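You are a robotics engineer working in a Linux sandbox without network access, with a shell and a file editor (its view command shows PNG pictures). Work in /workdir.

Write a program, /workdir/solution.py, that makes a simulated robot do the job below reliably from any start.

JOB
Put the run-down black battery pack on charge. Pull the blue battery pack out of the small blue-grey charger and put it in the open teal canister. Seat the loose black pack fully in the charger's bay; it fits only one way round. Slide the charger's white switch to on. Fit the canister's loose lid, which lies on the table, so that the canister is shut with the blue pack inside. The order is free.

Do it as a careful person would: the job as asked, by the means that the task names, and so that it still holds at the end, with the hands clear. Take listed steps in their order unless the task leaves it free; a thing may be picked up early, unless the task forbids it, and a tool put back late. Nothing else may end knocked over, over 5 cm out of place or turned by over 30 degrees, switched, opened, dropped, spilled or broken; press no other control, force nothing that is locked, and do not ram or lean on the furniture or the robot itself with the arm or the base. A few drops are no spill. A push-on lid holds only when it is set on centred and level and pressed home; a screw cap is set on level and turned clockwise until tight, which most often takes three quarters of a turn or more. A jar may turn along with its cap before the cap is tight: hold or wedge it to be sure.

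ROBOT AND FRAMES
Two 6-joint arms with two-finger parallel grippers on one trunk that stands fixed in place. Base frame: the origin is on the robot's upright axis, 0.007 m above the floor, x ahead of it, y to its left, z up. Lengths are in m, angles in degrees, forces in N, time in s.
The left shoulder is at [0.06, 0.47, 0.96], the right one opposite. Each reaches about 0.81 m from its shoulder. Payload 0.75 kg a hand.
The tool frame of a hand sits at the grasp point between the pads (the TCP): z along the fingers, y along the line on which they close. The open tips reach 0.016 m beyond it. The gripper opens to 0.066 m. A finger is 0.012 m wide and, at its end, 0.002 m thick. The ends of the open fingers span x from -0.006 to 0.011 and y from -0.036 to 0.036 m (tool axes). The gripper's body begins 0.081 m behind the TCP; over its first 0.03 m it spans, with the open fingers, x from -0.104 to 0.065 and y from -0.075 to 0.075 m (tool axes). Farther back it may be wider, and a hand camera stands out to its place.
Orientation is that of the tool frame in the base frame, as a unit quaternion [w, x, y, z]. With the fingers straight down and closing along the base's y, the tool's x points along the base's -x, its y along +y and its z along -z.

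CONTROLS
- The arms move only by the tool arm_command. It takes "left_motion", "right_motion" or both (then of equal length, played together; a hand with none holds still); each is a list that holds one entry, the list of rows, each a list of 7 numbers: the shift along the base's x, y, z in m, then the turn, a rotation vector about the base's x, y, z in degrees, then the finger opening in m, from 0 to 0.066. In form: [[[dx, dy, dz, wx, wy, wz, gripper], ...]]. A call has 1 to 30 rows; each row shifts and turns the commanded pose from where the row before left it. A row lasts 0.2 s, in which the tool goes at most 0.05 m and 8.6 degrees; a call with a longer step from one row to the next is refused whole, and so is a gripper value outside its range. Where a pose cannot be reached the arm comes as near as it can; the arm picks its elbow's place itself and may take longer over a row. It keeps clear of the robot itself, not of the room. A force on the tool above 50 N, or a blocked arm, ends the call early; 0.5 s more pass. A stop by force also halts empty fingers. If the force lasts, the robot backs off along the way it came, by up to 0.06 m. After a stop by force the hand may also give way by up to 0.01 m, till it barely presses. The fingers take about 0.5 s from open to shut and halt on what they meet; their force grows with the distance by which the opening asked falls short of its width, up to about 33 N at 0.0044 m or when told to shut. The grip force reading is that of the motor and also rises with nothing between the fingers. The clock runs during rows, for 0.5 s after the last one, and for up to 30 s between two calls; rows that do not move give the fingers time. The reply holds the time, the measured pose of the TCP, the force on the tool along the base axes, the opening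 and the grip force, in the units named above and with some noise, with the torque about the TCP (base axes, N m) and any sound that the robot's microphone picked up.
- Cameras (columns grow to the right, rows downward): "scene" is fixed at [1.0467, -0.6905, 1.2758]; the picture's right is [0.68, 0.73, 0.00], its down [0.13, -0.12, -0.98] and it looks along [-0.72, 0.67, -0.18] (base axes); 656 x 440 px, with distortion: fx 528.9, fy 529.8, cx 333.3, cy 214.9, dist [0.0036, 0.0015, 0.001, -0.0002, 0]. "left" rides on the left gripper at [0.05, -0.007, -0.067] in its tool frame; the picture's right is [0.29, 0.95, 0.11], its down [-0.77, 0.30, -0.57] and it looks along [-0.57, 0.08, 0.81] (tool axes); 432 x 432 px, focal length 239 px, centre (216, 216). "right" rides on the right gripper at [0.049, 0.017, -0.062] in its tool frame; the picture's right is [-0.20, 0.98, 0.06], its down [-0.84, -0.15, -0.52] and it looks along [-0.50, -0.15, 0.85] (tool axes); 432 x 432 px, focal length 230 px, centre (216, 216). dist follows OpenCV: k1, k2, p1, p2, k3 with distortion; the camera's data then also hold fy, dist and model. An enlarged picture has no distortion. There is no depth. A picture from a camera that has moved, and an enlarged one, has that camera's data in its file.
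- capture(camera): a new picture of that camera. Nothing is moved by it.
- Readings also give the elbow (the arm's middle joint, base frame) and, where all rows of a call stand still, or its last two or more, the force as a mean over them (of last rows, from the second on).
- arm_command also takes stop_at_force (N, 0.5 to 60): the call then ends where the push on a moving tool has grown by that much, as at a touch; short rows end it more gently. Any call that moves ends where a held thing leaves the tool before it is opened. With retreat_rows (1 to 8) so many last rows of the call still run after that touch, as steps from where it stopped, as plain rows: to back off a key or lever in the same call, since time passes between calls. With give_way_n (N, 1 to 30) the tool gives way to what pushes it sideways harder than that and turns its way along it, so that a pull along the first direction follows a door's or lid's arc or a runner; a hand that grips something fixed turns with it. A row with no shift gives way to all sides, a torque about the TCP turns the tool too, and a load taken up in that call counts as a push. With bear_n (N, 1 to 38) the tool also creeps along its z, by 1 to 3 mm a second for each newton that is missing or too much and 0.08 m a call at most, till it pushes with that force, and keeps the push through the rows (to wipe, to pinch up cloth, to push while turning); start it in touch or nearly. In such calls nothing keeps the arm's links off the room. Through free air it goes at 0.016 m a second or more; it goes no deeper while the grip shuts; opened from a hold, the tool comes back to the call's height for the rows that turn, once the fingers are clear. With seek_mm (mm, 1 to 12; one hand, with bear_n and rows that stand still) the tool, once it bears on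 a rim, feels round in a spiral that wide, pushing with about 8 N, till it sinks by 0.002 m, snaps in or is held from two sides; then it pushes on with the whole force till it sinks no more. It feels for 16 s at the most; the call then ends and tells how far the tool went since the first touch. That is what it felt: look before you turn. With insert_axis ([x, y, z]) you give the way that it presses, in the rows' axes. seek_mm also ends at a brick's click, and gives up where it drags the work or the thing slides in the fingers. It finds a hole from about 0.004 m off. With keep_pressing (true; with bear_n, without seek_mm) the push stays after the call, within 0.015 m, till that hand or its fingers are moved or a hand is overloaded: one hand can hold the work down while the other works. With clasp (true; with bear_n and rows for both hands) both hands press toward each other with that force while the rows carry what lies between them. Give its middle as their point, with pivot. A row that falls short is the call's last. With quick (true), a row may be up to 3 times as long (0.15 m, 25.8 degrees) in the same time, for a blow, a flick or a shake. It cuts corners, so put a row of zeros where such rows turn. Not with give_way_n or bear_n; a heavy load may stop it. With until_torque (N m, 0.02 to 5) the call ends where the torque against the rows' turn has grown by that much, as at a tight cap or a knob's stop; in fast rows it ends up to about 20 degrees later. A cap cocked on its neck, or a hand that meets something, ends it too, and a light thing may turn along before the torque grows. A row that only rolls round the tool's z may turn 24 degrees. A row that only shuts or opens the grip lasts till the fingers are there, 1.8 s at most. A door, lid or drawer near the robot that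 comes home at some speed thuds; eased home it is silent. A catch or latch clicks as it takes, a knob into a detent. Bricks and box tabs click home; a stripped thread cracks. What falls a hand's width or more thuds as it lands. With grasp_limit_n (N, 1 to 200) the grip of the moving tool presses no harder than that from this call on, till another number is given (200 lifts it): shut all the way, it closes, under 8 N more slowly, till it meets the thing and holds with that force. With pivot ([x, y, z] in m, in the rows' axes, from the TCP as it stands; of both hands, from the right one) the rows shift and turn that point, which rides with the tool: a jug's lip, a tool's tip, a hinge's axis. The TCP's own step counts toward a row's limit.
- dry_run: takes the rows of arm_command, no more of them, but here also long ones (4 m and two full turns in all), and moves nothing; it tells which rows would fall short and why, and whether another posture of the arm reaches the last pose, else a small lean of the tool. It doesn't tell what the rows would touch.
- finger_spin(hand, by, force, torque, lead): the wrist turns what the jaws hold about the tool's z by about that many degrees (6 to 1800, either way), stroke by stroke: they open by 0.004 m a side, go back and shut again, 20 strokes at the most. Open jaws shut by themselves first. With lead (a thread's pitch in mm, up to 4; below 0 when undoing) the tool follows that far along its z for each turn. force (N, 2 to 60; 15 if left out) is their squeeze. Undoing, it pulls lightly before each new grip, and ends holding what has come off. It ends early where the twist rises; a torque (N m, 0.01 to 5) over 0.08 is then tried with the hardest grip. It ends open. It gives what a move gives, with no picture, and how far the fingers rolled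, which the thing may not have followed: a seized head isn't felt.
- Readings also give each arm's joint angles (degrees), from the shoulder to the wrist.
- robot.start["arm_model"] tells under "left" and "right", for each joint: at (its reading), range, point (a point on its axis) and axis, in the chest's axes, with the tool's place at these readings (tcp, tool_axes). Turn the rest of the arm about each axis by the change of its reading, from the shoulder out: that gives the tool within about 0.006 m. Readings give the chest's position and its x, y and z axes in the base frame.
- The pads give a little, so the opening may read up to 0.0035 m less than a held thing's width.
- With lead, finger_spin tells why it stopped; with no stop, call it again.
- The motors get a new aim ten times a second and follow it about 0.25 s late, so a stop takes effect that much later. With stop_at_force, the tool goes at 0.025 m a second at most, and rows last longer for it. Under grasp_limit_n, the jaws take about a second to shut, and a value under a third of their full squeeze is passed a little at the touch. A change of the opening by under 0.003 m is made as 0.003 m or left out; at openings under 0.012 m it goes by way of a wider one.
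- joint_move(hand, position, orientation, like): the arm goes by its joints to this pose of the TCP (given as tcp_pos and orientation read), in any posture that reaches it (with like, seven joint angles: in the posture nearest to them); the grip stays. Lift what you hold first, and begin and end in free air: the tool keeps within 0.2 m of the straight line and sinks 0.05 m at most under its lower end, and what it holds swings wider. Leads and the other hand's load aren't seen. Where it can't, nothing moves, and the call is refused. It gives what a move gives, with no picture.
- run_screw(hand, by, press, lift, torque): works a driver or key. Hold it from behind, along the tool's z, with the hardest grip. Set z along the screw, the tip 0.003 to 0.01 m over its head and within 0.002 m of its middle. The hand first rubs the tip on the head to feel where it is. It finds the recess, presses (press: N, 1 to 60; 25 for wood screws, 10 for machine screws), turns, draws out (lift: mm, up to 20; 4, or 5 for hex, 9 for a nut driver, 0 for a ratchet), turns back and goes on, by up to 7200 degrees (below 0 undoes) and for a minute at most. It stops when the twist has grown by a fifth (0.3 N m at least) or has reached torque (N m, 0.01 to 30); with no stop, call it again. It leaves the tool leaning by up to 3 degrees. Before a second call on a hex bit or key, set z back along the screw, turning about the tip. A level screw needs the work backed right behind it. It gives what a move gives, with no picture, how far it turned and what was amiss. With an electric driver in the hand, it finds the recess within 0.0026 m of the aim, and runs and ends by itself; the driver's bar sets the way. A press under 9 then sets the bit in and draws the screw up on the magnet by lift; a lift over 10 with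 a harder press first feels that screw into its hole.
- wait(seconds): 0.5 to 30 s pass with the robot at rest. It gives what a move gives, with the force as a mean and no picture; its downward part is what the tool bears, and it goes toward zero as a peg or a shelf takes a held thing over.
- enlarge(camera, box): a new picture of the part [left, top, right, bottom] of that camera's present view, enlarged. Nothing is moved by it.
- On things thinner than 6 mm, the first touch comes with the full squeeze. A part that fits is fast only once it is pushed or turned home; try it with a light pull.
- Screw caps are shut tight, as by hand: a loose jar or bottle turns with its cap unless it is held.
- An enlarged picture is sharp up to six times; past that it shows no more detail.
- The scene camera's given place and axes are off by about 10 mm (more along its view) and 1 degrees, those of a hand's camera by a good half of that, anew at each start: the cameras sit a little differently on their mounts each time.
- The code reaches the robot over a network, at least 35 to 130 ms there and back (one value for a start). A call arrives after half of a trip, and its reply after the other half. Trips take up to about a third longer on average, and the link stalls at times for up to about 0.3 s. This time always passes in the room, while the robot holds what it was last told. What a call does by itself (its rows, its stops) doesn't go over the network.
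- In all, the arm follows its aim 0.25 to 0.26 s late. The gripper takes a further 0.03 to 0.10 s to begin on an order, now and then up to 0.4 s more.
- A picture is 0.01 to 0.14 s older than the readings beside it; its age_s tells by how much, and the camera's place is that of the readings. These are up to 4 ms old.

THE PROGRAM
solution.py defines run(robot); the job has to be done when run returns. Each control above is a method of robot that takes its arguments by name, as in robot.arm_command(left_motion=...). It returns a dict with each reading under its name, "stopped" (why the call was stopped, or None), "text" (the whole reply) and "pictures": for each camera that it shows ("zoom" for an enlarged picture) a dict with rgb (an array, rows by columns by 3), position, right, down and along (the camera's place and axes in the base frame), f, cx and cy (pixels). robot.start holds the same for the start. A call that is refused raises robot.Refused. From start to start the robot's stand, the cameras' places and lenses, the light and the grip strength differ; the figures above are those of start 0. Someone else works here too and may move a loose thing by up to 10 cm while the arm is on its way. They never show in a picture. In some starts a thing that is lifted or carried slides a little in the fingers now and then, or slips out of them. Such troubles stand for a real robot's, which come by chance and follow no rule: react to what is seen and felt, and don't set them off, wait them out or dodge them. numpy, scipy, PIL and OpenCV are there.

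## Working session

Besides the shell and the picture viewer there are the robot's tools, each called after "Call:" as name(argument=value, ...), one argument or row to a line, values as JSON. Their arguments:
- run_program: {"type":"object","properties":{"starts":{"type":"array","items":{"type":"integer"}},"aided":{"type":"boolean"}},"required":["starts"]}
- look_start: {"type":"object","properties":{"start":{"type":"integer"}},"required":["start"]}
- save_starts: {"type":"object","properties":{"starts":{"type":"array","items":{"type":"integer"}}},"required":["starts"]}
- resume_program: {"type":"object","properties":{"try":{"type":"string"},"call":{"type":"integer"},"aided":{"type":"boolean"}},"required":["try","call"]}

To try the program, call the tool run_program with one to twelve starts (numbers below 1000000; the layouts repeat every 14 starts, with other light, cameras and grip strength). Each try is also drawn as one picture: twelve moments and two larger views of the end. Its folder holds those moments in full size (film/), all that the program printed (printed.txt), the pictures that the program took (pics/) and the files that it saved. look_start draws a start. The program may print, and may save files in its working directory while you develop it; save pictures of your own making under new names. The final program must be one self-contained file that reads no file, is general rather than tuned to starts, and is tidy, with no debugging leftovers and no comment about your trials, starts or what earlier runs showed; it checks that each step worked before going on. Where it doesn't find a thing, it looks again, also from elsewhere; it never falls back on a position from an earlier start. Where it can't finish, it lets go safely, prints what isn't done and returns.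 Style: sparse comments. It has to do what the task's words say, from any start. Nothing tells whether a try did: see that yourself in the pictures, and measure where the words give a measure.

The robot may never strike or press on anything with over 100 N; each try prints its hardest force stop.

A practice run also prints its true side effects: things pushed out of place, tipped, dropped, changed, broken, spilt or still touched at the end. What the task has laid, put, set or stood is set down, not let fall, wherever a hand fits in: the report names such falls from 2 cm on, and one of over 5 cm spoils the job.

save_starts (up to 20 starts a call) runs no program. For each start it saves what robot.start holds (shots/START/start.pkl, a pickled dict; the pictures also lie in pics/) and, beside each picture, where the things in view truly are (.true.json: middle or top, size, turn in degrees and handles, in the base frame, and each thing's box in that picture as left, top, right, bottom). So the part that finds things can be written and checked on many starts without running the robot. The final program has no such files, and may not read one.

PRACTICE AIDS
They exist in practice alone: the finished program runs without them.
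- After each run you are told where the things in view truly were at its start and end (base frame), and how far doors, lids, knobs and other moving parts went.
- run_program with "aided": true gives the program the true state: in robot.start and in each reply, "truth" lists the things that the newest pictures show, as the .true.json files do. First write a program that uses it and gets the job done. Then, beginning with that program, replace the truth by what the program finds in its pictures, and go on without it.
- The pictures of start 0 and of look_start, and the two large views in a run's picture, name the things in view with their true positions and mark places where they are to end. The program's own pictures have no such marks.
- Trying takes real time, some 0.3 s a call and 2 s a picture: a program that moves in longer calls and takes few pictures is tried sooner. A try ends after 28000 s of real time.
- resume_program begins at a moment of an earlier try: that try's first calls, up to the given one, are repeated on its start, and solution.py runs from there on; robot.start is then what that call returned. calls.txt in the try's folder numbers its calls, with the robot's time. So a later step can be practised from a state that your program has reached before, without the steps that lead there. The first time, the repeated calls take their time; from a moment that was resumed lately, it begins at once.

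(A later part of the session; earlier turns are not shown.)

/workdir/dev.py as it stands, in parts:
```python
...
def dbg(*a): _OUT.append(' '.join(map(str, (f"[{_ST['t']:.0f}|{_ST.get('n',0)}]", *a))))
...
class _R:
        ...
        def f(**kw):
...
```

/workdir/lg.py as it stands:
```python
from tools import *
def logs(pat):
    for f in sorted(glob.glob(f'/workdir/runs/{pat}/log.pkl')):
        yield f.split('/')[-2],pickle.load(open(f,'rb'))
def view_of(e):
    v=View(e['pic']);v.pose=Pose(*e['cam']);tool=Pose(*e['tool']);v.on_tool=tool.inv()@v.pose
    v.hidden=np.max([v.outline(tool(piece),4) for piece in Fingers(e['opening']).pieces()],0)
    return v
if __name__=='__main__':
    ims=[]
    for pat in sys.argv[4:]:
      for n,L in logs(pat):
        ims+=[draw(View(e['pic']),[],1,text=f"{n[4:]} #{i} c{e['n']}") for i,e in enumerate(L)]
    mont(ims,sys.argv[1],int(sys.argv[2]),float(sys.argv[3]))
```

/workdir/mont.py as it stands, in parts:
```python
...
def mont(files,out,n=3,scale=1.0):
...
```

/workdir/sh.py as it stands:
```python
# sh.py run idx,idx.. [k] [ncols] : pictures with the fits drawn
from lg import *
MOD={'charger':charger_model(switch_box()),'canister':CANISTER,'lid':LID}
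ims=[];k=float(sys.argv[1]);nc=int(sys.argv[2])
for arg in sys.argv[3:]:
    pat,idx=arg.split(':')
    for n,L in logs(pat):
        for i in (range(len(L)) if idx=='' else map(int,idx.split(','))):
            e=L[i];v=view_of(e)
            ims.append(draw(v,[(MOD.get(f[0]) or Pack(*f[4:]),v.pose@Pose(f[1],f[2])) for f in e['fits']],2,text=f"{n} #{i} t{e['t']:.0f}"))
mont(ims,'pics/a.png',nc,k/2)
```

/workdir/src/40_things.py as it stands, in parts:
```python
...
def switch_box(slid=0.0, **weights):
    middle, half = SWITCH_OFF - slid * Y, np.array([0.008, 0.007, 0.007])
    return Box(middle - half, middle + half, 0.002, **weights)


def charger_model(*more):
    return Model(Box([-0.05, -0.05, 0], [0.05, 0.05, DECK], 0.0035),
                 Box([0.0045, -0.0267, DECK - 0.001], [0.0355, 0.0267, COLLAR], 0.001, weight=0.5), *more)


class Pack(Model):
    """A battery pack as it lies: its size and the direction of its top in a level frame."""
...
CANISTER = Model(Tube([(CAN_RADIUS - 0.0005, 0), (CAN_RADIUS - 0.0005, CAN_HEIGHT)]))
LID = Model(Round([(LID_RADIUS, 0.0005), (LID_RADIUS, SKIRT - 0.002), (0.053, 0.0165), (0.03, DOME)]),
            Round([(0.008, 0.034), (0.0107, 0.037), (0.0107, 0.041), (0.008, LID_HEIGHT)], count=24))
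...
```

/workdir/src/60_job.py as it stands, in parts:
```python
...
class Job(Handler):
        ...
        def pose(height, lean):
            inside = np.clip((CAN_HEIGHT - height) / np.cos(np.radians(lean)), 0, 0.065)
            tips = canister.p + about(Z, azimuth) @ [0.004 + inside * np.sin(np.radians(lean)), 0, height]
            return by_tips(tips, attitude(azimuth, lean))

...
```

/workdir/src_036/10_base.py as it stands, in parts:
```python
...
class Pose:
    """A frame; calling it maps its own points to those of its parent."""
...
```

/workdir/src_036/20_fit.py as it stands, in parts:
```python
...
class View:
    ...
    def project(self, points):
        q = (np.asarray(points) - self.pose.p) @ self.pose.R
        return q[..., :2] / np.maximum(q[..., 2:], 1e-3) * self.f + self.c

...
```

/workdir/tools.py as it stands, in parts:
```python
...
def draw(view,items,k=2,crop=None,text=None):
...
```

Call:
run_program(
  starts=[36,37,38,39,40,41,42,43,44,45],
  aided=true,
)

```text
start 36: the program ran to its end; ended at 593 s after 224 calls; force stops 1, the hardest at 50 N; side effects: charger was pushed out of place; picture: runs/037_start36/film.png
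truly, at the start (base frame, m): battery charger middle [0.587, 0.19, 0.922], turned -94.0 degrees; blue battery pack middle [0.607, 0.188, 0.951], turned -94.0 degrees; canister middle [0.459, 0.36, 0.97], turned -94.0 degrees; black battery pack middle [0.391, 0.115, 0.918], turned -107.0 degrees; charger bay top [0.607, 0.188, 0.937], turned -94.0 degrees; charger switch middle [0.558, 0.18, 0.94], slid to 0.0 (shut 0.0, open 0.014)
truly, at the end (base frame, m): battery charger middle [0.475, 0.155, 0.922], turned -81.0 degrees; blue battery pack middle [0.495, 0.158, 0.951], turned -81.0 degrees; canister middle [0.459, 0.36, 0.97], turned -94.0 degrees; black battery pack middle [0.385, 0.116, 0.918], turned -106.0 degrees; charger bay top [0.495, 0.158, 0.937], turned -81.0 degrees; charger switch middle [0.449, 0.138, 0.94], slid to 0.0 (shut 0.0, open 0.014)
truly, parts that move: charger switch slides from 0 (shut) to 14 (open) mm: 0 at the start, 0 to 0 on the way, 0 at the end
Stopped: the arm was stopped. Not done: put it in the canister, seat the black pack, put the charger back, switch it on, shut the canister.

start 37: the program ran to its end; ended at 446 s after 225 calls; force stops 0; side effects: none; picture: runs/037_start37/film.png
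truly, at the start (base frame, m): battery charger middle [0.585, -0.214, 0.925], turned -95.0 degrees; blue battery pack middle [0.605, -0.215, 0.954], turned -95.0 degrees; canister middle [0.459, -0.043, 0.973], turned -95.0 degrees; black battery pack middle [0.403, -0.258, 0.921], turned -81.0 degrees; charger bay top [0.605, -0.215, 0.94], turned -95.0 degrees; charger switch middle [0.556, -0.223, 0.943], slid to 0.0 (shut 0.0, open 0.014); wooden word sign middle [0.627, 0.598, 0.953], turned -42.0 degrees; battery charger cord middle [0.554, -0.426, 0.918]
truly, at the end (base frame, m): battery charger middle [0.586, -0.213, 0.925], turned -95.0 degrees; canister middle [0.456, -0.04, 0.973], turned -92.0 degrees; black battery pack middle [0.605, -0.215, 0.955], turned -96.0 degrees; charger bay top [0.605, -0.215, 0.94], turned -95.0 degrees; charger switch middle [0.555, -0.236, 0.943], slid to 0.014 (shut 0.0, open 0.014); wooden word sign middle [0.627, 0.598, 0.953], turned -42.0 degrees; battery charger cord middle [0.554, -0.425, 0.918]; battery charger plug middle [0.609, -0.537, 0.945], turned -95.0 degrees
truly, parts that move: charger switch slides from 0 (shut) to 14 (open) mm: 0 at the start, 0 to 14 on the way, 14 at the end; yellow pig body turns from -22 (shut) to 22 (open) degrees: 0 at the start, 0 to 0 on the way, 0 at the end

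start 38: the program ran to its end; ended at 266 s after 148 calls; force stops 0; side effects: none; picture: runs/037_start38/film.png
truly, at the start (base frame, m): battery charger middle [0.551, -0.164, 0.925], turned -91.0 degrees; blue battery pack middle [0.571, -0.164, 0.955], turned -91.0 degrees; canister middle [0.413, -0.002, 0.974], turned -91.0 degrees; black battery pack middle [0.377, -0.254, 0.921], turned -74.0 degrees; charger bay top [0.571, -0.164, 0.94], turned -91.0 degrees; charger switch middle [0.523, -0.175, 0.943], slid to 0.0 (shut 0.0, open 0.014); battery charger cord middle [0.535, -0.378, 0.918]; battery charger plug middle [0.596, -0.485, 0.946], turned -91.0 degrees; wooden word sign middle [0.612, 0.628, 0.954], turned -38.0 degrees
truly, at the end (base frame, m): battery charger middle [0.542, -0.167, 0.925], turned -92.0 degrees; canister middle [0.414, 0.0, 0.974], turned -90.0 degrees; black battery pack middle [0.562, -0.168, 0.955], turned -90.0 degrees; charger bay top [0.562, -0.168, 0.94], turned -92.0 degrees; charger switch middle [0.513, -0.192, 0.943], slid to 0.014 (shut 0.0, open 0.014); battery charger cord middle [0.529, -0.38, 0.918]; battery charger plug middle [0.596, -0.485, 0.946], turned -91.0 degrees; wooden word sign middle [0.612, 0.628, 0.954], turned -38.0 degrees
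truly, parts that move: charger switch slides from 0 (shut) to 14 (open) mm: 0 at the start, 0 to 14 on the way, 14 at the end; yellow pig body turns from -22 (shut) to 22 (open) degrees: 0 at the start, 0 to 0 on the way, 0 at the end

start 39: the program ran to its end; ended at 244 s after 130 calls; force stops 0; side effects: none; picture: runs/037_start39/film.png
truly, at the start (base frame, m): battery charger middle [0.616, -0.27, 0.915], turned -97.0 degrees; blue battery pack middle [0.636, -0.272, 0.945], turned -97.0 degrees; canister middle [0.496, -0.094, 0.964], turned -97.0 degrees; black battery pack middle [0.441, -0.31, 0.911], turned -96.0 degrees; charger bay top [0.636, -0.272, 0.93], turned -97.0 degrees; charger switch middle [0.587, -0.278, 0.933], slid to 0.0 (shut 0.0, open 0.014); wooden word sign middle [0.681, 0.459, 0.944], turned -48.0 degrees
truly, at the end (base frame, m): battery charger middle [0.613, -0.27, 0.915], turned -97.0 degrees; canister middle [0.498, -0.092, 0.964], turned -97.0 degrees; black battery pack middle [0.633, -0.272, 0.945], turned -98.0 degrees; charger bay top [0.633, -0.272, 0.93], turned -97.0 degrees; charger switch middle [0.582, -0.292, 0.933], slid to 0.014 (shut 0.0, open 0.014); battery charger cord middle [0.576, -0.481, 0.908]; wooden word sign middle [0.681, 0.459, 0.944], turned -48.0 degrees
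truly, parts that move: charger switch slides from 0 (shut) to 14 (open) mm: 0 at the start, 0 to 14 on the way, 14 at the end

start 40: the program ran to its end; ended at 266 s after 149 calls; force stops 0; side effects: none; picture: runs/037_start40/film.png
truly, at the start (base frame, m): battery charger middle [0.557, -0.184, 0.929], turned -91.0 degrees; blue battery pack middle [0.577, -0.184, 0.959], turned -91.0 degrees; canister middle [0.42, -0.021, 0.977], turned -91.0 degrees; black battery pack middle [0.383, -0.269, 0.925], turned -89.0 degrees; charger bay top [0.577, -0.184, 0.944], turned -91.0 degrees; charger switch middle [0.528, -0.195, 0.947], slid to 0.0 (shut 0.0, open 0.014); battery charger cord middle [0.538, -0.397, 0.922]; battery charger plug middle [0.599, -0.505, 0.95], turned -91.0 degrees; wooden word sign middle [0.592, 0.607, 0.955], turned -97.0 degrees
truly, at the end (base frame, m): battery charger middle [0.548, -0.186, 0.929], turned -92.0 degrees; canister middle [0.42, -0.017, 0.977], turned -90.0 degrees; black battery pack middle [0.569, -0.187, 0.959], turned -92.0 degrees; charger bay top [0.568, -0.187, 0.944], turned -92.0 degrees; charger switch middle [0.519, -0.211, 0.947], slid to 0.014 (shut 0.0, open 0.014); battery charger cord middle [0.533, -0.399, 0.922]; wooden word sign middle [0.592, 0.607, 0.955], turned -97.0 degrees
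truly, parts that move: charger switch slides from 0 (shut) to 14 (open) mm: 0 at the start, 0 to 14 on the way, 14 at the end; yellow pig body turns from -22 (shut) to 22 (open) degrees: 0 at the start, 0 to 0 on the way, 0 at the end

start 41: the program ran to its end; ended at 424 s after 233 calls; force stops 0; side effects: none; picture: runs/037_start41/film.png
truly, at the start (base frame, m): battery charger middle [0.612, -0.272, 0.912], turned -97.0 degrees; blue battery pack middle [0.632, -0.274, 0.941], turned -97.0 degrees; canister middle [0.491, -0.097, 0.96], turned -97.0 degrees; black battery pack middle [0.406, -0.326, 0.908], turned -91.0 degrees; charger bay top [0.632, -0.274, 0.927], turned -97.0 degrees; charger switch middle [0.583, -0.28, 0.93], slid to 0.0 (shut 0.0, open 0.014)
truly, at the end (base frame, m): battery charger middle [0.612, -0.271, 0.912], turned -99.0 degrees; canister middle [0.489, -0.099, 0.96], turned -94.0 degrees; black battery pack middle [0.632, -0.274, 0.942], turned -99.0 degrees; charger bay top [0.632, -0.274, 0.927], turned -99.0 degrees; charger switch middle [0.58, -0.293, 0.93], slid to 0.014 (shut 0.0, open 0.014); battery charger cord middle [0.573, -0.482, 0.905]
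truly, parts that move: charger switch slides from 0 (shut) to 14 (open) mm: 0 at the start, 0 to 14 on the way, 14 at the end; yellow pig body turns from -22 (shut) to 22 (open) degrees: 0 at the start, 0 to 0 on the way, 0 at the end

start 42: the program ran to its end; ended at 282 s after 152 calls; force stops 0; side effects: none; picture: runs/037_start42/film.png
truly, at the start (base frame, m): battery charger middle [0.597, 0.165, 0.912], turned -95.0 degrees; blue battery pack middle [0.617, 0.164, 0.941], turned -95.0 degrees; canister middle [0.471, 0.337, 0.96], turned -95.0 degrees; black battery pack middle [0.389, 0.108, 0.908], turned -112.0 degrees; charger bay top [0.617, 0.164, 0.927], turned -95.0 degrees; charger switch middle [0.568, 0.156, 0.93], slid to 0.0 (shut 0.0, open 0.014)
truly, at the end (base frame, m): battery charger middle [0.593, 0.169, 0.912], turned -95.0 degrees; canister middle [0.479, 0.338, 0.96], turned -96.0 degrees; black battery pack middle [0.613, 0.167, 0.942], turned -94.0 degrees; charger bay top [0.613, 0.167, 0.927], turned -95.0 degrees; charger switch middle [0.563, 0.145, 0.93], slid to 0.014 (shut 0.0, open 0.014); lid middle [0.479, 0.338, 1.036], turned -114.0 degrees
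truly, parts that move: charger switch slides from 0 (shut) to 14 (open) mm: 0 at the start, 0 to 14 on the way, 14 at the end

start 43: the program ran to its end; ended at 233 s after 122 calls; force stops 0; side effects: none; picture: runs/037_start43/film.png
truly, at the start (base frame, m): battery charger middle [0.59, -0.219, 0.911], turned -96.0 degrees; blue battery pack middle [0.61, -0.221, 0.941], turned -96.0 degrees; canister middle [0.468, -0.045, 0.96], turned -96.0 degrees; black battery pack middle [0.423, -0.259, 0.907], turned -95.0 degrees; charger bay top [0.61, -0.221, 0.926], turned -96.0 degrees; charger switch middle [0.56, -0.228, 0.929], slid to 0.0 (shut 0.0, open 0.014); wooden word sign middle [0.642, 0.509, 0.943], turned -109.0 degrees
truly, at the end (base frame, m): battery charger middle [0.588, -0.221, 0.911], turned -97.0 degrees; canister middle [0.468, -0.045, 0.96], turned -97.0 degrees; black battery pack middle [0.607, -0.224, 0.941], turned -98.0 degrees; charger bay top [0.607, -0.224, 0.926], turned -97.0 degrees; charger switch middle [0.557, -0.243, 0.929], slid to 0.014 (shut 0.0, open 0.014); wooden word sign middle [0.642, 0.509, 0.943], turned -109.0 degrees; battery charger cord middle [0.55, -0.432, 0.904]
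truly, parts that move: charger switch slides from 0 (shut) to 14 (open) mm: 0 at the start, 0 to 14 on the way, 14 at the end; yellow pig body turns from -22 (shut) to 22 (open) degrees: 0 at the start, 0 to 0 on the way, 0 at the end

start 44: the program ran to its end; ended at 293 s after 146 calls; force stops 0; side effects: none; picture: runs/037_start44/film.png
truly, at the start (base frame, m): battery charger middle [0.574, -0.164, 0.916], turned -90.0 degrees; blue battery pack middle [0.594, -0.164, 0.945], turned -90.0 degrees; canister middle [0.433, -0.004, 0.964], turned -90.0 degrees; black battery pack middle [0.38, -0.26, 0.912], turned -107.0 degrees; charger bay top [0.594, -0.164, 0.931], turned -90.0 degrees; charger switch middle [0.546, -0.176, 0.934], slid to 0.0 (shut 0.0, open 0.014); battery charger cord middle [0.561, -0.378, 0.909]; battery charger plug middle [0.625, -0.484, 0.937], turned -90.0 degrees; wooden word sign middle [0.642, 0.596, 0.943], turned -68.0 degrees
truly, at the end (base frame, m): battery charger middle [0.564, -0.169, 0.916], turned -90.0 degrees; canister middle [0.433, -0.006, 0.964], turned -91.0 degrees; black battery pack middle [0.584, -0.169, 0.946], turned -89.0 degrees; charger bay top [0.584, -0.169, 0.931], turned -90.0 degrees; charger switch middle [0.536, -0.195, 0.934], slid to 0.014 (shut 0.0, open 0.014); battery charger cord middle [0.555, -0.382, 0.909]; battery charger plug middle [0.625, -0.484, 0.937], turned -90.0 degrees; wooden word sign middle [0.642, 0.596, 0.943], turned -68.0 degrees
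truly, parts that move: charger switch slides from 0 (shut) to 14 (open) mm: 0 at the start, 0 to 14 on the way, 14 at the end; pig spring turns from -25 (shut) to 25 (open) degrees: -0 at the start, -0 to -0 on the way, -0 at the end; yellow pig body turns from -22 (shut) to 22 (open) degrees: 0 at the start, 0 to 0 on the way, 0 at the end

start 45: the program ran to its end; ended at 248 s after 127 calls; force stops 0; side effects: none; picture: runs/037_start45/film.png
truly, at the start (base frame, m): battery charger middle [0.594, -0.115, 0.922], turned -86.0 degrees; blue battery pack middle [0.614, -0.114, 0.952], turned -86.0 degrees; canister middle [0.443, 0.035, 0.971], turned -86.0 degrees; black battery pack middle [0.414, -0.192, 0.918], turned -80.0 degrees; charger bay top [0.614, -0.114, 0.937], turned -86.0 degrees; charger switch middle [0.567, -0.129, 0.94], slid to 0.0 (shut 0.0, open 0.014); wooden word sign middle [0.485, 0.64, 0.947], turned -64.0 degrees; battery charger cord middle [0.596, -0.329, 0.915]; battery charger plug middle [0.667, -0.431, 0.943], turned -86.0 degrees
truly, at the end (base frame, m): battery charger middle [0.585, -0.119, 0.922], turned -86.0 degrees; canister middle [0.443, 0.033, 0.971], turned -86.0 degrees; black battery pack middle [0.605, -0.118, 0.952], turned -86.0 degrees; charger bay top [0.605, -0.117, 0.937], turned -86.0 degrees; charger switch middle [0.559, -0.146, 0.94], slid to 0.014 (shut 0.0, open 0.014); wooden word sign middle [0.485, 0.64, 0.947], turned -64.0 degrees; battery charger cord middle [0.591, -0.332, 0.915]; tall metal bird middle [0.784, 0.408, 1.331], turned -107.0 degrees; battery charger plug middle [0.667, -0.431, 0.943], turned -86.0 degrees
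truly, parts that move: charger switch slides from 0 (shut) to 14 (open) mm: 0 at the start, 0 to 14 on the way, 14 at the end; pig spring turns from -25 (shut) to 25 (open) degrees: -0 at the start, -0 to -0 on the way, -0 at the end; yellow pig body turns from -22 (shut) to 22 (open) degrees: 0 at the start, 0 to 0 on the way, 0 at the end
```

```bash
cd /workdir; cat > ss.sh <<'EOF'
# short summary of the last (or given) run
R=${1:-$(ls runs | tail -1 | cut -c1-3)}
for d in $(ls -d runs/$R*/); do echo "== $d $(grep -a 'grip 0.066' $d/dbg.txt | tail -1 | sed 's/.* F[-0-9]* //; s/@.*//') $(grep -a cpu $d/dbg.txt) sw $(grep -a 'check switch' $d/dbg.txt | awk '{printf $NF" "}')"; grep -a "TROUBLE\|CRASH\|ENDED\|stopped\|out of reach\|lost\|REJECTED\|thud\|inside False\|LIE\|PERCH" $d/dbg.txt | grep -av "click | stopped\|TROUBLE forced$" | sed 's/; the commanded.*//' | tr -s ' ' | cut -c1-${2:-150} | head -${3:-14}; done
EOF
./ss.sh 037 150 10; awk '/STEP pull_blue/{f=1} f' runs/037_start36/dbg.txt | tr -s ' ' | cut -c1-170 | head -30
```

```text
== runs/037_start36/ [  50 -199  -19] yaw 13 tilt 0/0  [593|224] cpu 173.2 pics 75 sw 
[122|58] TROUBLE something is in the hand's way
[159|76] look#26 blue : black 0.93/1[20 8 1] blue 0.97/52 REJECTED
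[184|85] TROUBLE the fingers missed the blue pack
[192|91] look#28 blue : blue 0.89/836 REJECTED
[215|97] look#31 blue : canis 0.98/2[13 9 1] black 0.89/2[20 9 1] blue 0.89/55 REJECTED
[236|103] look#34 blue : black 0.92/1[20 9 2] blue 0.96/47 REJECTED
[244|105] look#35 blue : canis 0.98/1[14 9 2] blue 0.93/1[ 20 -5 -31] LIE h46 top[ 0 -1 0] truetilt 0
[250|107] look#36 blue : blue 0.84/31[ 9 16 -32] LIE h46 top[ 0 -1 0] truetilt 0
[256|109] look#37 blue : blue 0.79/100 REJECTED LIE h46 top[ 0 -1 0] truetilt 0 black 0.78/3[19 10 1] blue 0.95/912 REJECTED LIE h46 top[ 0 -1 0] true
[279|115] look#40 blue : canis 0.96/5[13 10 2] blue 0.75/7[ 23 16 -32] LIE h46 top[ 0 -1 0] truetilt 0 black 0.85/3[19 10 2]
== runs/037_start37/ [ 0  0 76] yaw 56 tilt 0/0  [446|225] cpu 29.3 pics 44 sw 0.012 
[91|46] !! stopped in row 6 (right hand): the held thing left the tool
[91|46] TROUBLE the arm was stopped
[96|50] look#10 blue : charg 0.96/16[ 2 14 -5] black 0.84/19[ 7 13 -4] blue 1.00/1[ 3 14 -4] LIE h24 top[1 0 0] truetilt 90
[114|55] look#11 blue : canis 0.92/14[ 3 14 -4] charg 0.86/20[ 1 18 -3] lid 0.98/12[ 3 19 -4] blue 0.99/3[ 2 15 -4] LIE h24 top[1 0 0] truetilt 90 bla
[117|57] look#12 blue : charg 0.93/13[ 2 16 -5] blue 1.00/3[ 3 14 -5] LIE h24 top[1 0 0] truetilt 90 black 0.94/3[ 6 12 -5]
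[129|63] !! stopped in row 15 (right hand): the held thing left the tool
[129|63] TROUBLE the arm was stopped
[134|67] look#14 blue : charg 0.84/3[ 2 16 -5] lid 0.91/10[ 2 18 -5] blue 0.99/0[ 2 15 -5] LIE h24 top[-1 0 0] truetilt 90
[140|70] look#15 blue : canis 0.92/1[ 1 13 -5] charg 0.94/12[ 1 16 -4] blue 0.98/0[ 2 14 -4] LIE h24 top[-1 0 0] truetilt 90 black 0.99/2[ 5 12 -5]
[156|74] look#16 blue : blue 1.00/6[ 2 13 -4] LIE h24 top[1 0 0] truetilt 90 black 0.89/4[ 5 12 -3]
== runs/037_start38/ [ 0  0 75] yaw -7 tilt 0/0  [266|148] cpu 20.8 pics 32 sw 0.014 
== runs/037_start39/ [ 0  0 74] yaw 15 tilt 0/0  [244|130] cpu 21.0 pics 26 sw 0.012 
== runs/037_start40/ [ 0  0 76] yaw 23 tilt 0/0  [266|149] cpu 24.5 pics 30 sw 0.014 
== runs/037_start41/ [ 0  0 76] yaw 12 tilt 0/0  [424|233] cpu 42.2 pics 51 sw 0.014 
[86|41] !! stopped in row 5 (right hand): the held thing left the tool
[86|41] TROUBLE the arm was stopped
[130|59] !! stopped in row 4 (right hand): the held thing left the tool
[130|59] TROUBLE the arm was stopped
[243|116] TROUBLE the black pack has caught on the bay's rim
[263|130] TROUBLE the black pack has caught on the bay's rim
[385|212] TROUBLE the lid has caught on the rim
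== runs/037_start42/ [ 0  0 76] yaw -18 tilt 0/0  [282|152] cpu 19.3 pics 33 sw 0.014 
== runs/037_start43/ [ 0  0 75] yaw 16 tilt 0/0  [232|122] cpu 16.6 pics 25 sw 0.012 
== runs/037_start44/ [ 0  0 76] yaw 44 tilt 0/0  [293|146] cpu 27.5 pics 29 sw 0.012 
== runs/037_start45/ [ 0  0 75] yaw 5 tilt 0/0  [248|127] cpu 22.9 pics 26 sw 0.014 
[34|17] STEP pull_blue
[42|20] look#9 charg : charg 0.89/1[16 12 0]
[47|24] settle [-1 -2 -4][-1 -1 -1] o60.1 z954.3 L31 F3 [20 -1 29] yaw 0 tilt 0/0 @[587 190 922]
[49|25] grip 0 o41.3 z954.4 L31 F-0 [20 0 29] yaw 0 tilt 0/0 @[587 189 922]
[50|26] grip 0.0448 o45.2 z954.5 L31 F-1 [20 0 29] yaw 0 tilt 0/0 @[587 189 922]
[52|28] touch_down 0.5 o45.1 z949.1 L31 F12 [20 0 29] yaw 0 tilt 0/0 @[587 189 922]
[54|29] bear 24 o45.6 z948.7 L31 F27 [20 0 29] yaw 0 tilt 0/0 @[587 189 922]
[56|30] !! heard: pop
[56|30] grip 0 o41.3 z949.1 L31 F25 [21 0 29] yaw 0 tilt 1/0 @[586 190 922]
[58|31] !! heard: snap
[62|33] lift 0.03 o41.3 z981.2 L31 F-2 [19 0 30] yaw 0 tilt 0/1 @[588 189 954]
[62|34] look#10 : HELD 0.88 d[0.4 0.2 0.6] r[0.2 4.1 0.6] tilt 4/1
[62|34] STEP stow_blue
[67|36] look#11 : HELD 0.87 d[ 0.1 -0.3 -1.9] r[ 0.1 -8. -0.1] tilt 7/11
[67|37] look#12 : HELD 0.86 d[ 0. -0. -0.1] r[ 0.1 -0.3 0.1] tilt 7/11
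[73|39] touch_down 34.4 o41.0 z953.3 L41 F33 [ 42 -184 -10] yaw -3 tilt 27/0 @[459 360 970]
[74|40] grip 0.052 o51.5 z946.7 L41 F26 [ 41 -186 -11] yaw 0 tilt 24/0 @[459 360 970]
[77|41] lift 0.04 o52.0 z992.3 L41 F-9 [ 29 -187 -19] yaw 12 tilt 0/0 @[459 360 970]
[79|42] grip 0.066 o66.0 z993.6 L41 F-4 [ 29 -187 -19] yaw 12 tilt 0/0 @[459 360 970]
[84|44] look#13 blue : 
[90|46] look#14 blue : black 0.90/13[22 7 -1] blue 0.94/8[ 28 5 -34]
[96|48] look#15 blue : 
[103|50] look#16 blue : black 0.92/0[22 8 0]
[106|52] look#17 blue : black 0.88/6[22 8 0]
[109|54] look#18 blue : canis 0.92/6[13 8 1] blue 0.74/0[ 29 -7 -32] black 0.92/0[21 7 1]
[122|58] settle [ 0 0 18][ 0 0 18] o45.8 z958.1 L7 F23 [ 29 -187 -19] yaw 12 tilt 0/0 @[459 360 970]
[122|58] TROUBLE something is in the hand's way
[123|59] grip 0.0518 o51.7 z958.6 L7 F23 [ 28 -188 -19] yaw 12 tilt 0/0 @[459 360 970]
[125|60] lift 0.03 o51.7 z984.9 L7 F-10 [ 28 -188 -19] yaw 12 tilt 0/0 @[459 360 970]
[126|61] grip 0.066 o65.7 z985.2 L7 F-10 [ 28 -188 -19] yaw 12 tilt 0/0 @[459 360 970]
```

```bash
cd /workdir && awk '/STEP seat_black/{f=1} /STEP put_back/{f=0} f' runs/037_start41/dbg.txt | grep -v "grip\|lift\|bear 0" | tr -s ' ' | sed 's/@.*//' | cut -c1-150 | head -48; awk '/STEP shut_canister/{f=1} f' runs/037_start41/dbg.txt | grep -v "grip\|lift\|bear 0" | tr -s ' ' | cut -c1-130 | head -34
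```

```text
[194|90] STEP seat_black
[210|94] look#18 black : black 0.99/12[-3 -3 -2]
[213|96] settle [ 1 -1 0] o65.9 z917.5 L30 F7 [-198 -79 -4] yaw 6 tilt 0/0 
[217|99] look#19 : HELD 0.87 d[ 0.9 -0.3 -0.4] r[ 0.5 -1.5 0.2] tilt 2/1
[222|101] look#20 charg : HELD 0.58 d[-0.3 0.2 -2.9] r[ 0.2 -12. 0.4] tilt 13/5 charg 0.96/2[-3 -3 -2]
[225|103] look#21 charg : HELD 0.66 d[-4.4 0. 1.4] r[-0.4 0.9 0.7] tilt 0/17 charg 0.97/2[-3 -3 -3]
[229|106] look#22 charg : HELD 0.62 d[-0.6 0. -0.9] r[ 0.1 3.5 -0.8] tilt 4/18 charg 0.97/3[-3 -2 -3]
[233|108] settle [1 1 2][0 0 2] o45.0 z962.9 L47 F-2 [26 2 35] yaw 1 tilt 21/0 
[234|109] touch_down 7.6 o45.0 z962.6 L48 F12 [27 3 35] yaw 1 tilt 22/0 
[235|110] bear 6 o45.0 z962.8 L48 F3 [27 3 35] yaw 1 tilt 22/0 
[237|111] pressmove 5 [-0.6 0.7 0.2] o45.0 L46.6 F[10. 5. -1.] [23 1 35] yaw 0 tilt 21/0 
[237|112] look#23 charg : HELD 0.65 d[-1.4 0. 0.5] r[-0.1 -0.2 -0.2] tilt 9/21 charg 0.96/0[-3 -3 -3]
[237|112] in_bay centre [16.7 -0.1 41.5] tilt 9 yaw 0.6 [23 1 35] yaw 0 tilt 21/0 
[239|113] pressmove 2 [-0.7 1.1 0.2] o45.0 L46.7 F[16. 8. -0.] [21 -1 35] yaw 0 tilt 21/0 
[239|114] look#24 charg : HELD 0.73 d[ 1.2 -0.2 3. ] r[-0.5 -1.4 -1. ] tilt 7/21 charg 0.93/0[-3 -3 -3]
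[239|114] in_bay centre [18.5 -1.8 40.4] tilt 7 yaw 1.1 [21 -1 35] yaw 0 tilt 21/0 
[243|115] pressmove 6 [-0.8 0.8 0.3] o45.0 L41.1 F[-12. -7. 3.] [22 -1 33] yaw 0 tilt 15/0 
[243|116] look#25 charg : HELD 0.77 d[ 0.8 -0.3 -0.9] r[-0.3 -0.5 0.4] tilt 1/15 charg 0.91/0[-4 -2 -4]
[243|116] in_bay centre [20.2 -0.3 39.5] tilt 1 yaw -0.1 [22 -1 33] yaw 0 tilt 15/0 
[243|116] TROUBLE the black pack has caught on the bay's rim
[249|119] STEP seat_black
[249|120] look#26 charg : HELD 0.73 d[-3.7 0. 1. ] r[0.2 1.5 0.2] tilt 1/15 charg 0.97/0[-4 -2 -4]
[252|122] look#27 charg : HELD 0.83 d[ 1.5 -0.1 1.8] r[ 0.5 -0.8 -0.1] tilt 1/14 charg 0.93/0[-4 -2 -4]
[254|123] settle [ 0 0 -2] o45.0 z963.1 L48 F-2 [22 1 36] yaw 0 tilt 22/0 
[257|125] touch_down 2.9 o45.0 z962.0 L49 F7 [23 1 35] yaw 1 tilt 23/0 
[258|126] bear 6 o45.0 z962.1 L49 F5 [23 1 35] yaw 1 tilt 23/0 
[259|127] pressmove 5 [-2.2 0.9 0.2] o45.0 L47.9 F[15. 8. -1.] [17 -2 35] yaw 1 tilt 22/0 
[259|128] look#28 charg : HELD 0.80 d[-1.7 0. 0.2] r[-0. 2. 0.4] tilt 10/22 charg 0.96/0[-3 -4 -4]
[259|128] in_bay centre [13.2 -1.1 36.6] tilt 10 yaw 0.4 [17 -2 35] yaw 1 tilt 22/0 
[263|129] pressmove 6 [-1.2 0.2 1.2] o45.0 L38.8 F[-14. -7. 3.] [19 -1 32] yaw 0 tilt 13/0 
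[263|130] look#29 charg : HELD 0.81 d[0.1 0.3 1.1] r[ 0. -0.6 0. ] tilt 0/13 charg 0.98/0[-4 -3 -4]
[263|130] in_bay centre [16.5 -0.4 33.6] tilt 0 yaw 0.1 [19 -1 32] yaw 0 tilt 13/0 
[263|130] TROUBLE the black pack has caught on the bay's rim
[269|133] STEP seat_black
[269|134] look#30 charg : HELD 0.81 d[ 0.9 -0.4 0.7] r[ 0.5 -0. -0.1] tilt 1/13 charg 0.98/0[-4 -3 -4]
[272|136] look#31 charg : HELD 0.82 d[-2.7 -0.4 2. ] r[-0.5 -1.9 0. ] tilt 2/14 charg 0.98/0[-4 -3 -4]
[274|137] settle [0 0 1] o45.0 z970.8 L48 F-1 [21 1 44] yaw 0 tilt 23/0 
[278|140] touch_down -1.9 o45.0 z962.0 L49 F8 [22 1 35] yaw 0 tilt 23/0 
[279|141] bear 6 o45.0 z962.0 L49 F4 [22 1 35] yaw 0 tilt 23/0 
[281|142] pressmove 5 [-1.1 1.1 -0.4] o45.0 L48.4 F[16. 8. -1.] [18 -2 35] yaw 1 tilt 23/0 
[281|143] look#32 charg : HELD 0.84 d[ 0.4 -0.4 0.7] r[ 0.6 1.3 -0.2] tilt 10/23 charg 0.95/0[-3 -3 -4]
[281|143] in_bay centre [16.3 -0. 32.5] tilt 10 yaw 1.3 [18 -2 35] yaw 1 tilt 23/0 
[284|144] pressmove 2 [-0.4 2.1 0.2] o45.0 L48.4 F[17. 10. -3.] [16 -2 35] yaw 1 tilt 23/0 
[284|145] look#33 charg : HELD 0.86 d[-2. 0.1 0.5] r[-0.3 0.7 0.4] tilt 11/23 charg 0.97/0[-3 -4 -4]
[284|145] in_bay centre [13.3 -1. 30.7] tilt 11 yaw 1.0 [16 -2 35] yaw 1 tilt 23/0 
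[285|147] look#34 charg : HELD 0.86 d[ 1.9 -0. -0.2] r[0.4 0.1 0. ] tilt 11/23 charg 0.97/0[-3 -3 -4]
[285|147] in_bay centre [13.3 -1. 32.9] tilt 11 yaw 1.9 [15 -2 36] yaw 2 tilt 23/0 
[288|148] pressmove 6 [0.3 0.2 0.7] o45.0 L39.0 F[-17. -8. 2.] [20 1 33] yaw 0 tilt 13/0 
[332|178] STEP shut_canister
[349|182] look#39 lid : lid 0.93/3[-2 -3 -4]
[351|184] settle [0 1 0] o42.0 z933.7 L33 F2 [170 -21 -45] yaw -2 tilt 0/0 @[491 -97 960]
[354|187] look#40 : HELD 0.88 d[-0.3 -0.3 -1.4] r[ 0.5 -0. 0.3] tilt 0/0
[360|189] look#41 canis : HELD 0.88 d[-0.1 -0.2 0.2] r[ 0.3 -0. 0.2] tilt 0/1 canis 0.99/2[-2 -2 -4]
[362|191] look#42 : HELD 0.88 d[ 0.1 0.4 -0.3] r[-0.4 0.1 -0.3] tilt 1/1
[366|195] settle [ 1 0 -2][ 0 -2 -2][ 1 -1 0][ 0 1 -1] o19.9 z1074.9 L33 F6 [-1 2 95] yaw 12 tilt 0/0 @[491 -97 960]
[368|196] touch_down 13.7 o19.9 z1068.8 L35 F7 [-4 2 89] yaw 14 tilt 1/0 @[491 -97 960]
[370|197] bear 6 o19.9 z1068.7 L35 F7 [-4 2 89] yaw 14 tilt 1/0 @[491 -97 960]
[370|198] look#43 : HELD 0.89 d[-0.8 -0.2 -0.3] r[ 0.2 -1.2 0.1] tilt 0/1
[371|199] touch_down 13.1 o19.9 z1068.1 L36 F10 [-5 1 88] yaw 14 tilt 3/0 @[491 -97 960]
[373|200] bear 10 o19.9 z1067.8 L36 F5 [-5 2 88] yaw 14 tilt 3/0 @[491 -97 960]
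[373|201] look#44 : HELD 0.89 d[-0.4 0.1 0.2] r[-0.1 -1. -0.1] tilt 2/3
[375|202] touch_down 11.3 o19.9 z1066.4 L38 F17 [-6 1 86] yaw 14 tilt 4/0 @[491 -97 961]
[376|203] bear 10 o19.9 z1066.2 L38 F15 [-6 1 87] yaw 14 tilt 4/0 @[491 -97 960]
[376|204] look#45 : HELD 0.89 d[-0.7 0.3 -1.2] r[-0.3 -1.4 -0.2] tilt 4/4
[378|205] touch_down 7.1 o19.9 z1062.2 L39 F13 [-3 2 84] yaw 13 tilt 7/0 @[490 -97 960]
[379|206] bear 14 o19.8 z1061.1 L39 F13 [-3 2 82] yaw 13 tilt 8/0 @[489 -98 960]
[379|207] look#46 : HELD 0.88 d[-0.7 1.4 -0.3] r[-1.6 -0.9 -1.2] tilt 7/8
[382|209] touch_down 4.6 o19.8 z1059.6 L39 F15 [-2 2 80] yaw 12 tilt 7/0 @[490 -97 961]
[383|210] bear 14 o19.8 z1058.8 L39 F14 [-2 2 80] yaw 13 tilt 6/0 @[490 -98 960]
[383|211] look#47 : HELD 0.89 d[-0.3 -0.4 -1. ] r[ 0.3 -1.3 0.3] tilt 5/6
[385|212] TROUBLE the lid has caught on the rim
[388|214] STEP shut_canister
[391|216] look#48 canis : HELD 0.88 d[-0.3 -0.1 0.4] r[0.1 0.1 0.1] tilt 0/1 canis 1.00/0[-1 -1 -4]
[393|218] look#49 : HELD 0.89 d[ 0.2 0.3 -0. ] r[-0.3 0.1 -0.2] tilt 0/1
[397|221] settle [-1 0 -3][-1 0 1][ 1 -1 0] o19.8 z1076.0 L38 F6 [ 0 1 96] yaw 13 tilt 1/0 @[490 -98 960]
[401|223] !! heard: snap
[401|223] touch_down 1.7 o19.9 z1056.2 L40 F10 [ 2 1 76] yaw 13 tilt 2/1 @[490 -97 961]
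[402|224] bear 6 o19.9 z1056.2 L40 F2 [ 1 1 76] yaw 13 tilt 2/1 @[491 -97 961]
[402|225] look#50 : HELD 0.89 d[-1.1 -1.1 -0.6] r[ 1.1 -2.3 1. ] tilt 2/2
[403|226] bear 4 o19.9 z1056.2 L40 F8 [ 1 1 76] yaw 12 tilt 2/1 @[491 -97 961]
[424|233] cpu 42.2 pics 51
```

```bash
cd /workdir && cat > shc.py <<'EOF'
# like sh.py, cropped round the fingertips
from lg import *
from PIL import Image
MOD={'charger':charger_model(switch_box()),'canister':CANISTER,'lid':LID}
ims=[];k=float(sys.argv[1]);nc=int(sys.argv[2])
for arg in sys.argv[3:]:
    pat,idx=arg.split(':')
    for n,L in logs(pat):
        for i in map(int,idx.split(',')):
            e=L[i];v=view_of(e);f=e['fits'][0]
            im=draw(v,[(MOD.get(f[0]) or Pack(*f[4:]),v.pose@Pose(f[1],f[2]))],2)
            im=im if hasattr(im,'crop') else Image.fromarray(im)
            u,w=2*v.project(Pose(*e['tool'])([0,0,0.005]));ims.append(im.crop((int(u-200),int(w-170),int(u+200),int(w+170))))
mont(ims,'pics/a.png',nc,k)
EOF
python3 shc.py 0.9 4 037_start41:19,20,21,29 035_start25:14,16,18,19
```

```text
(no output)
```

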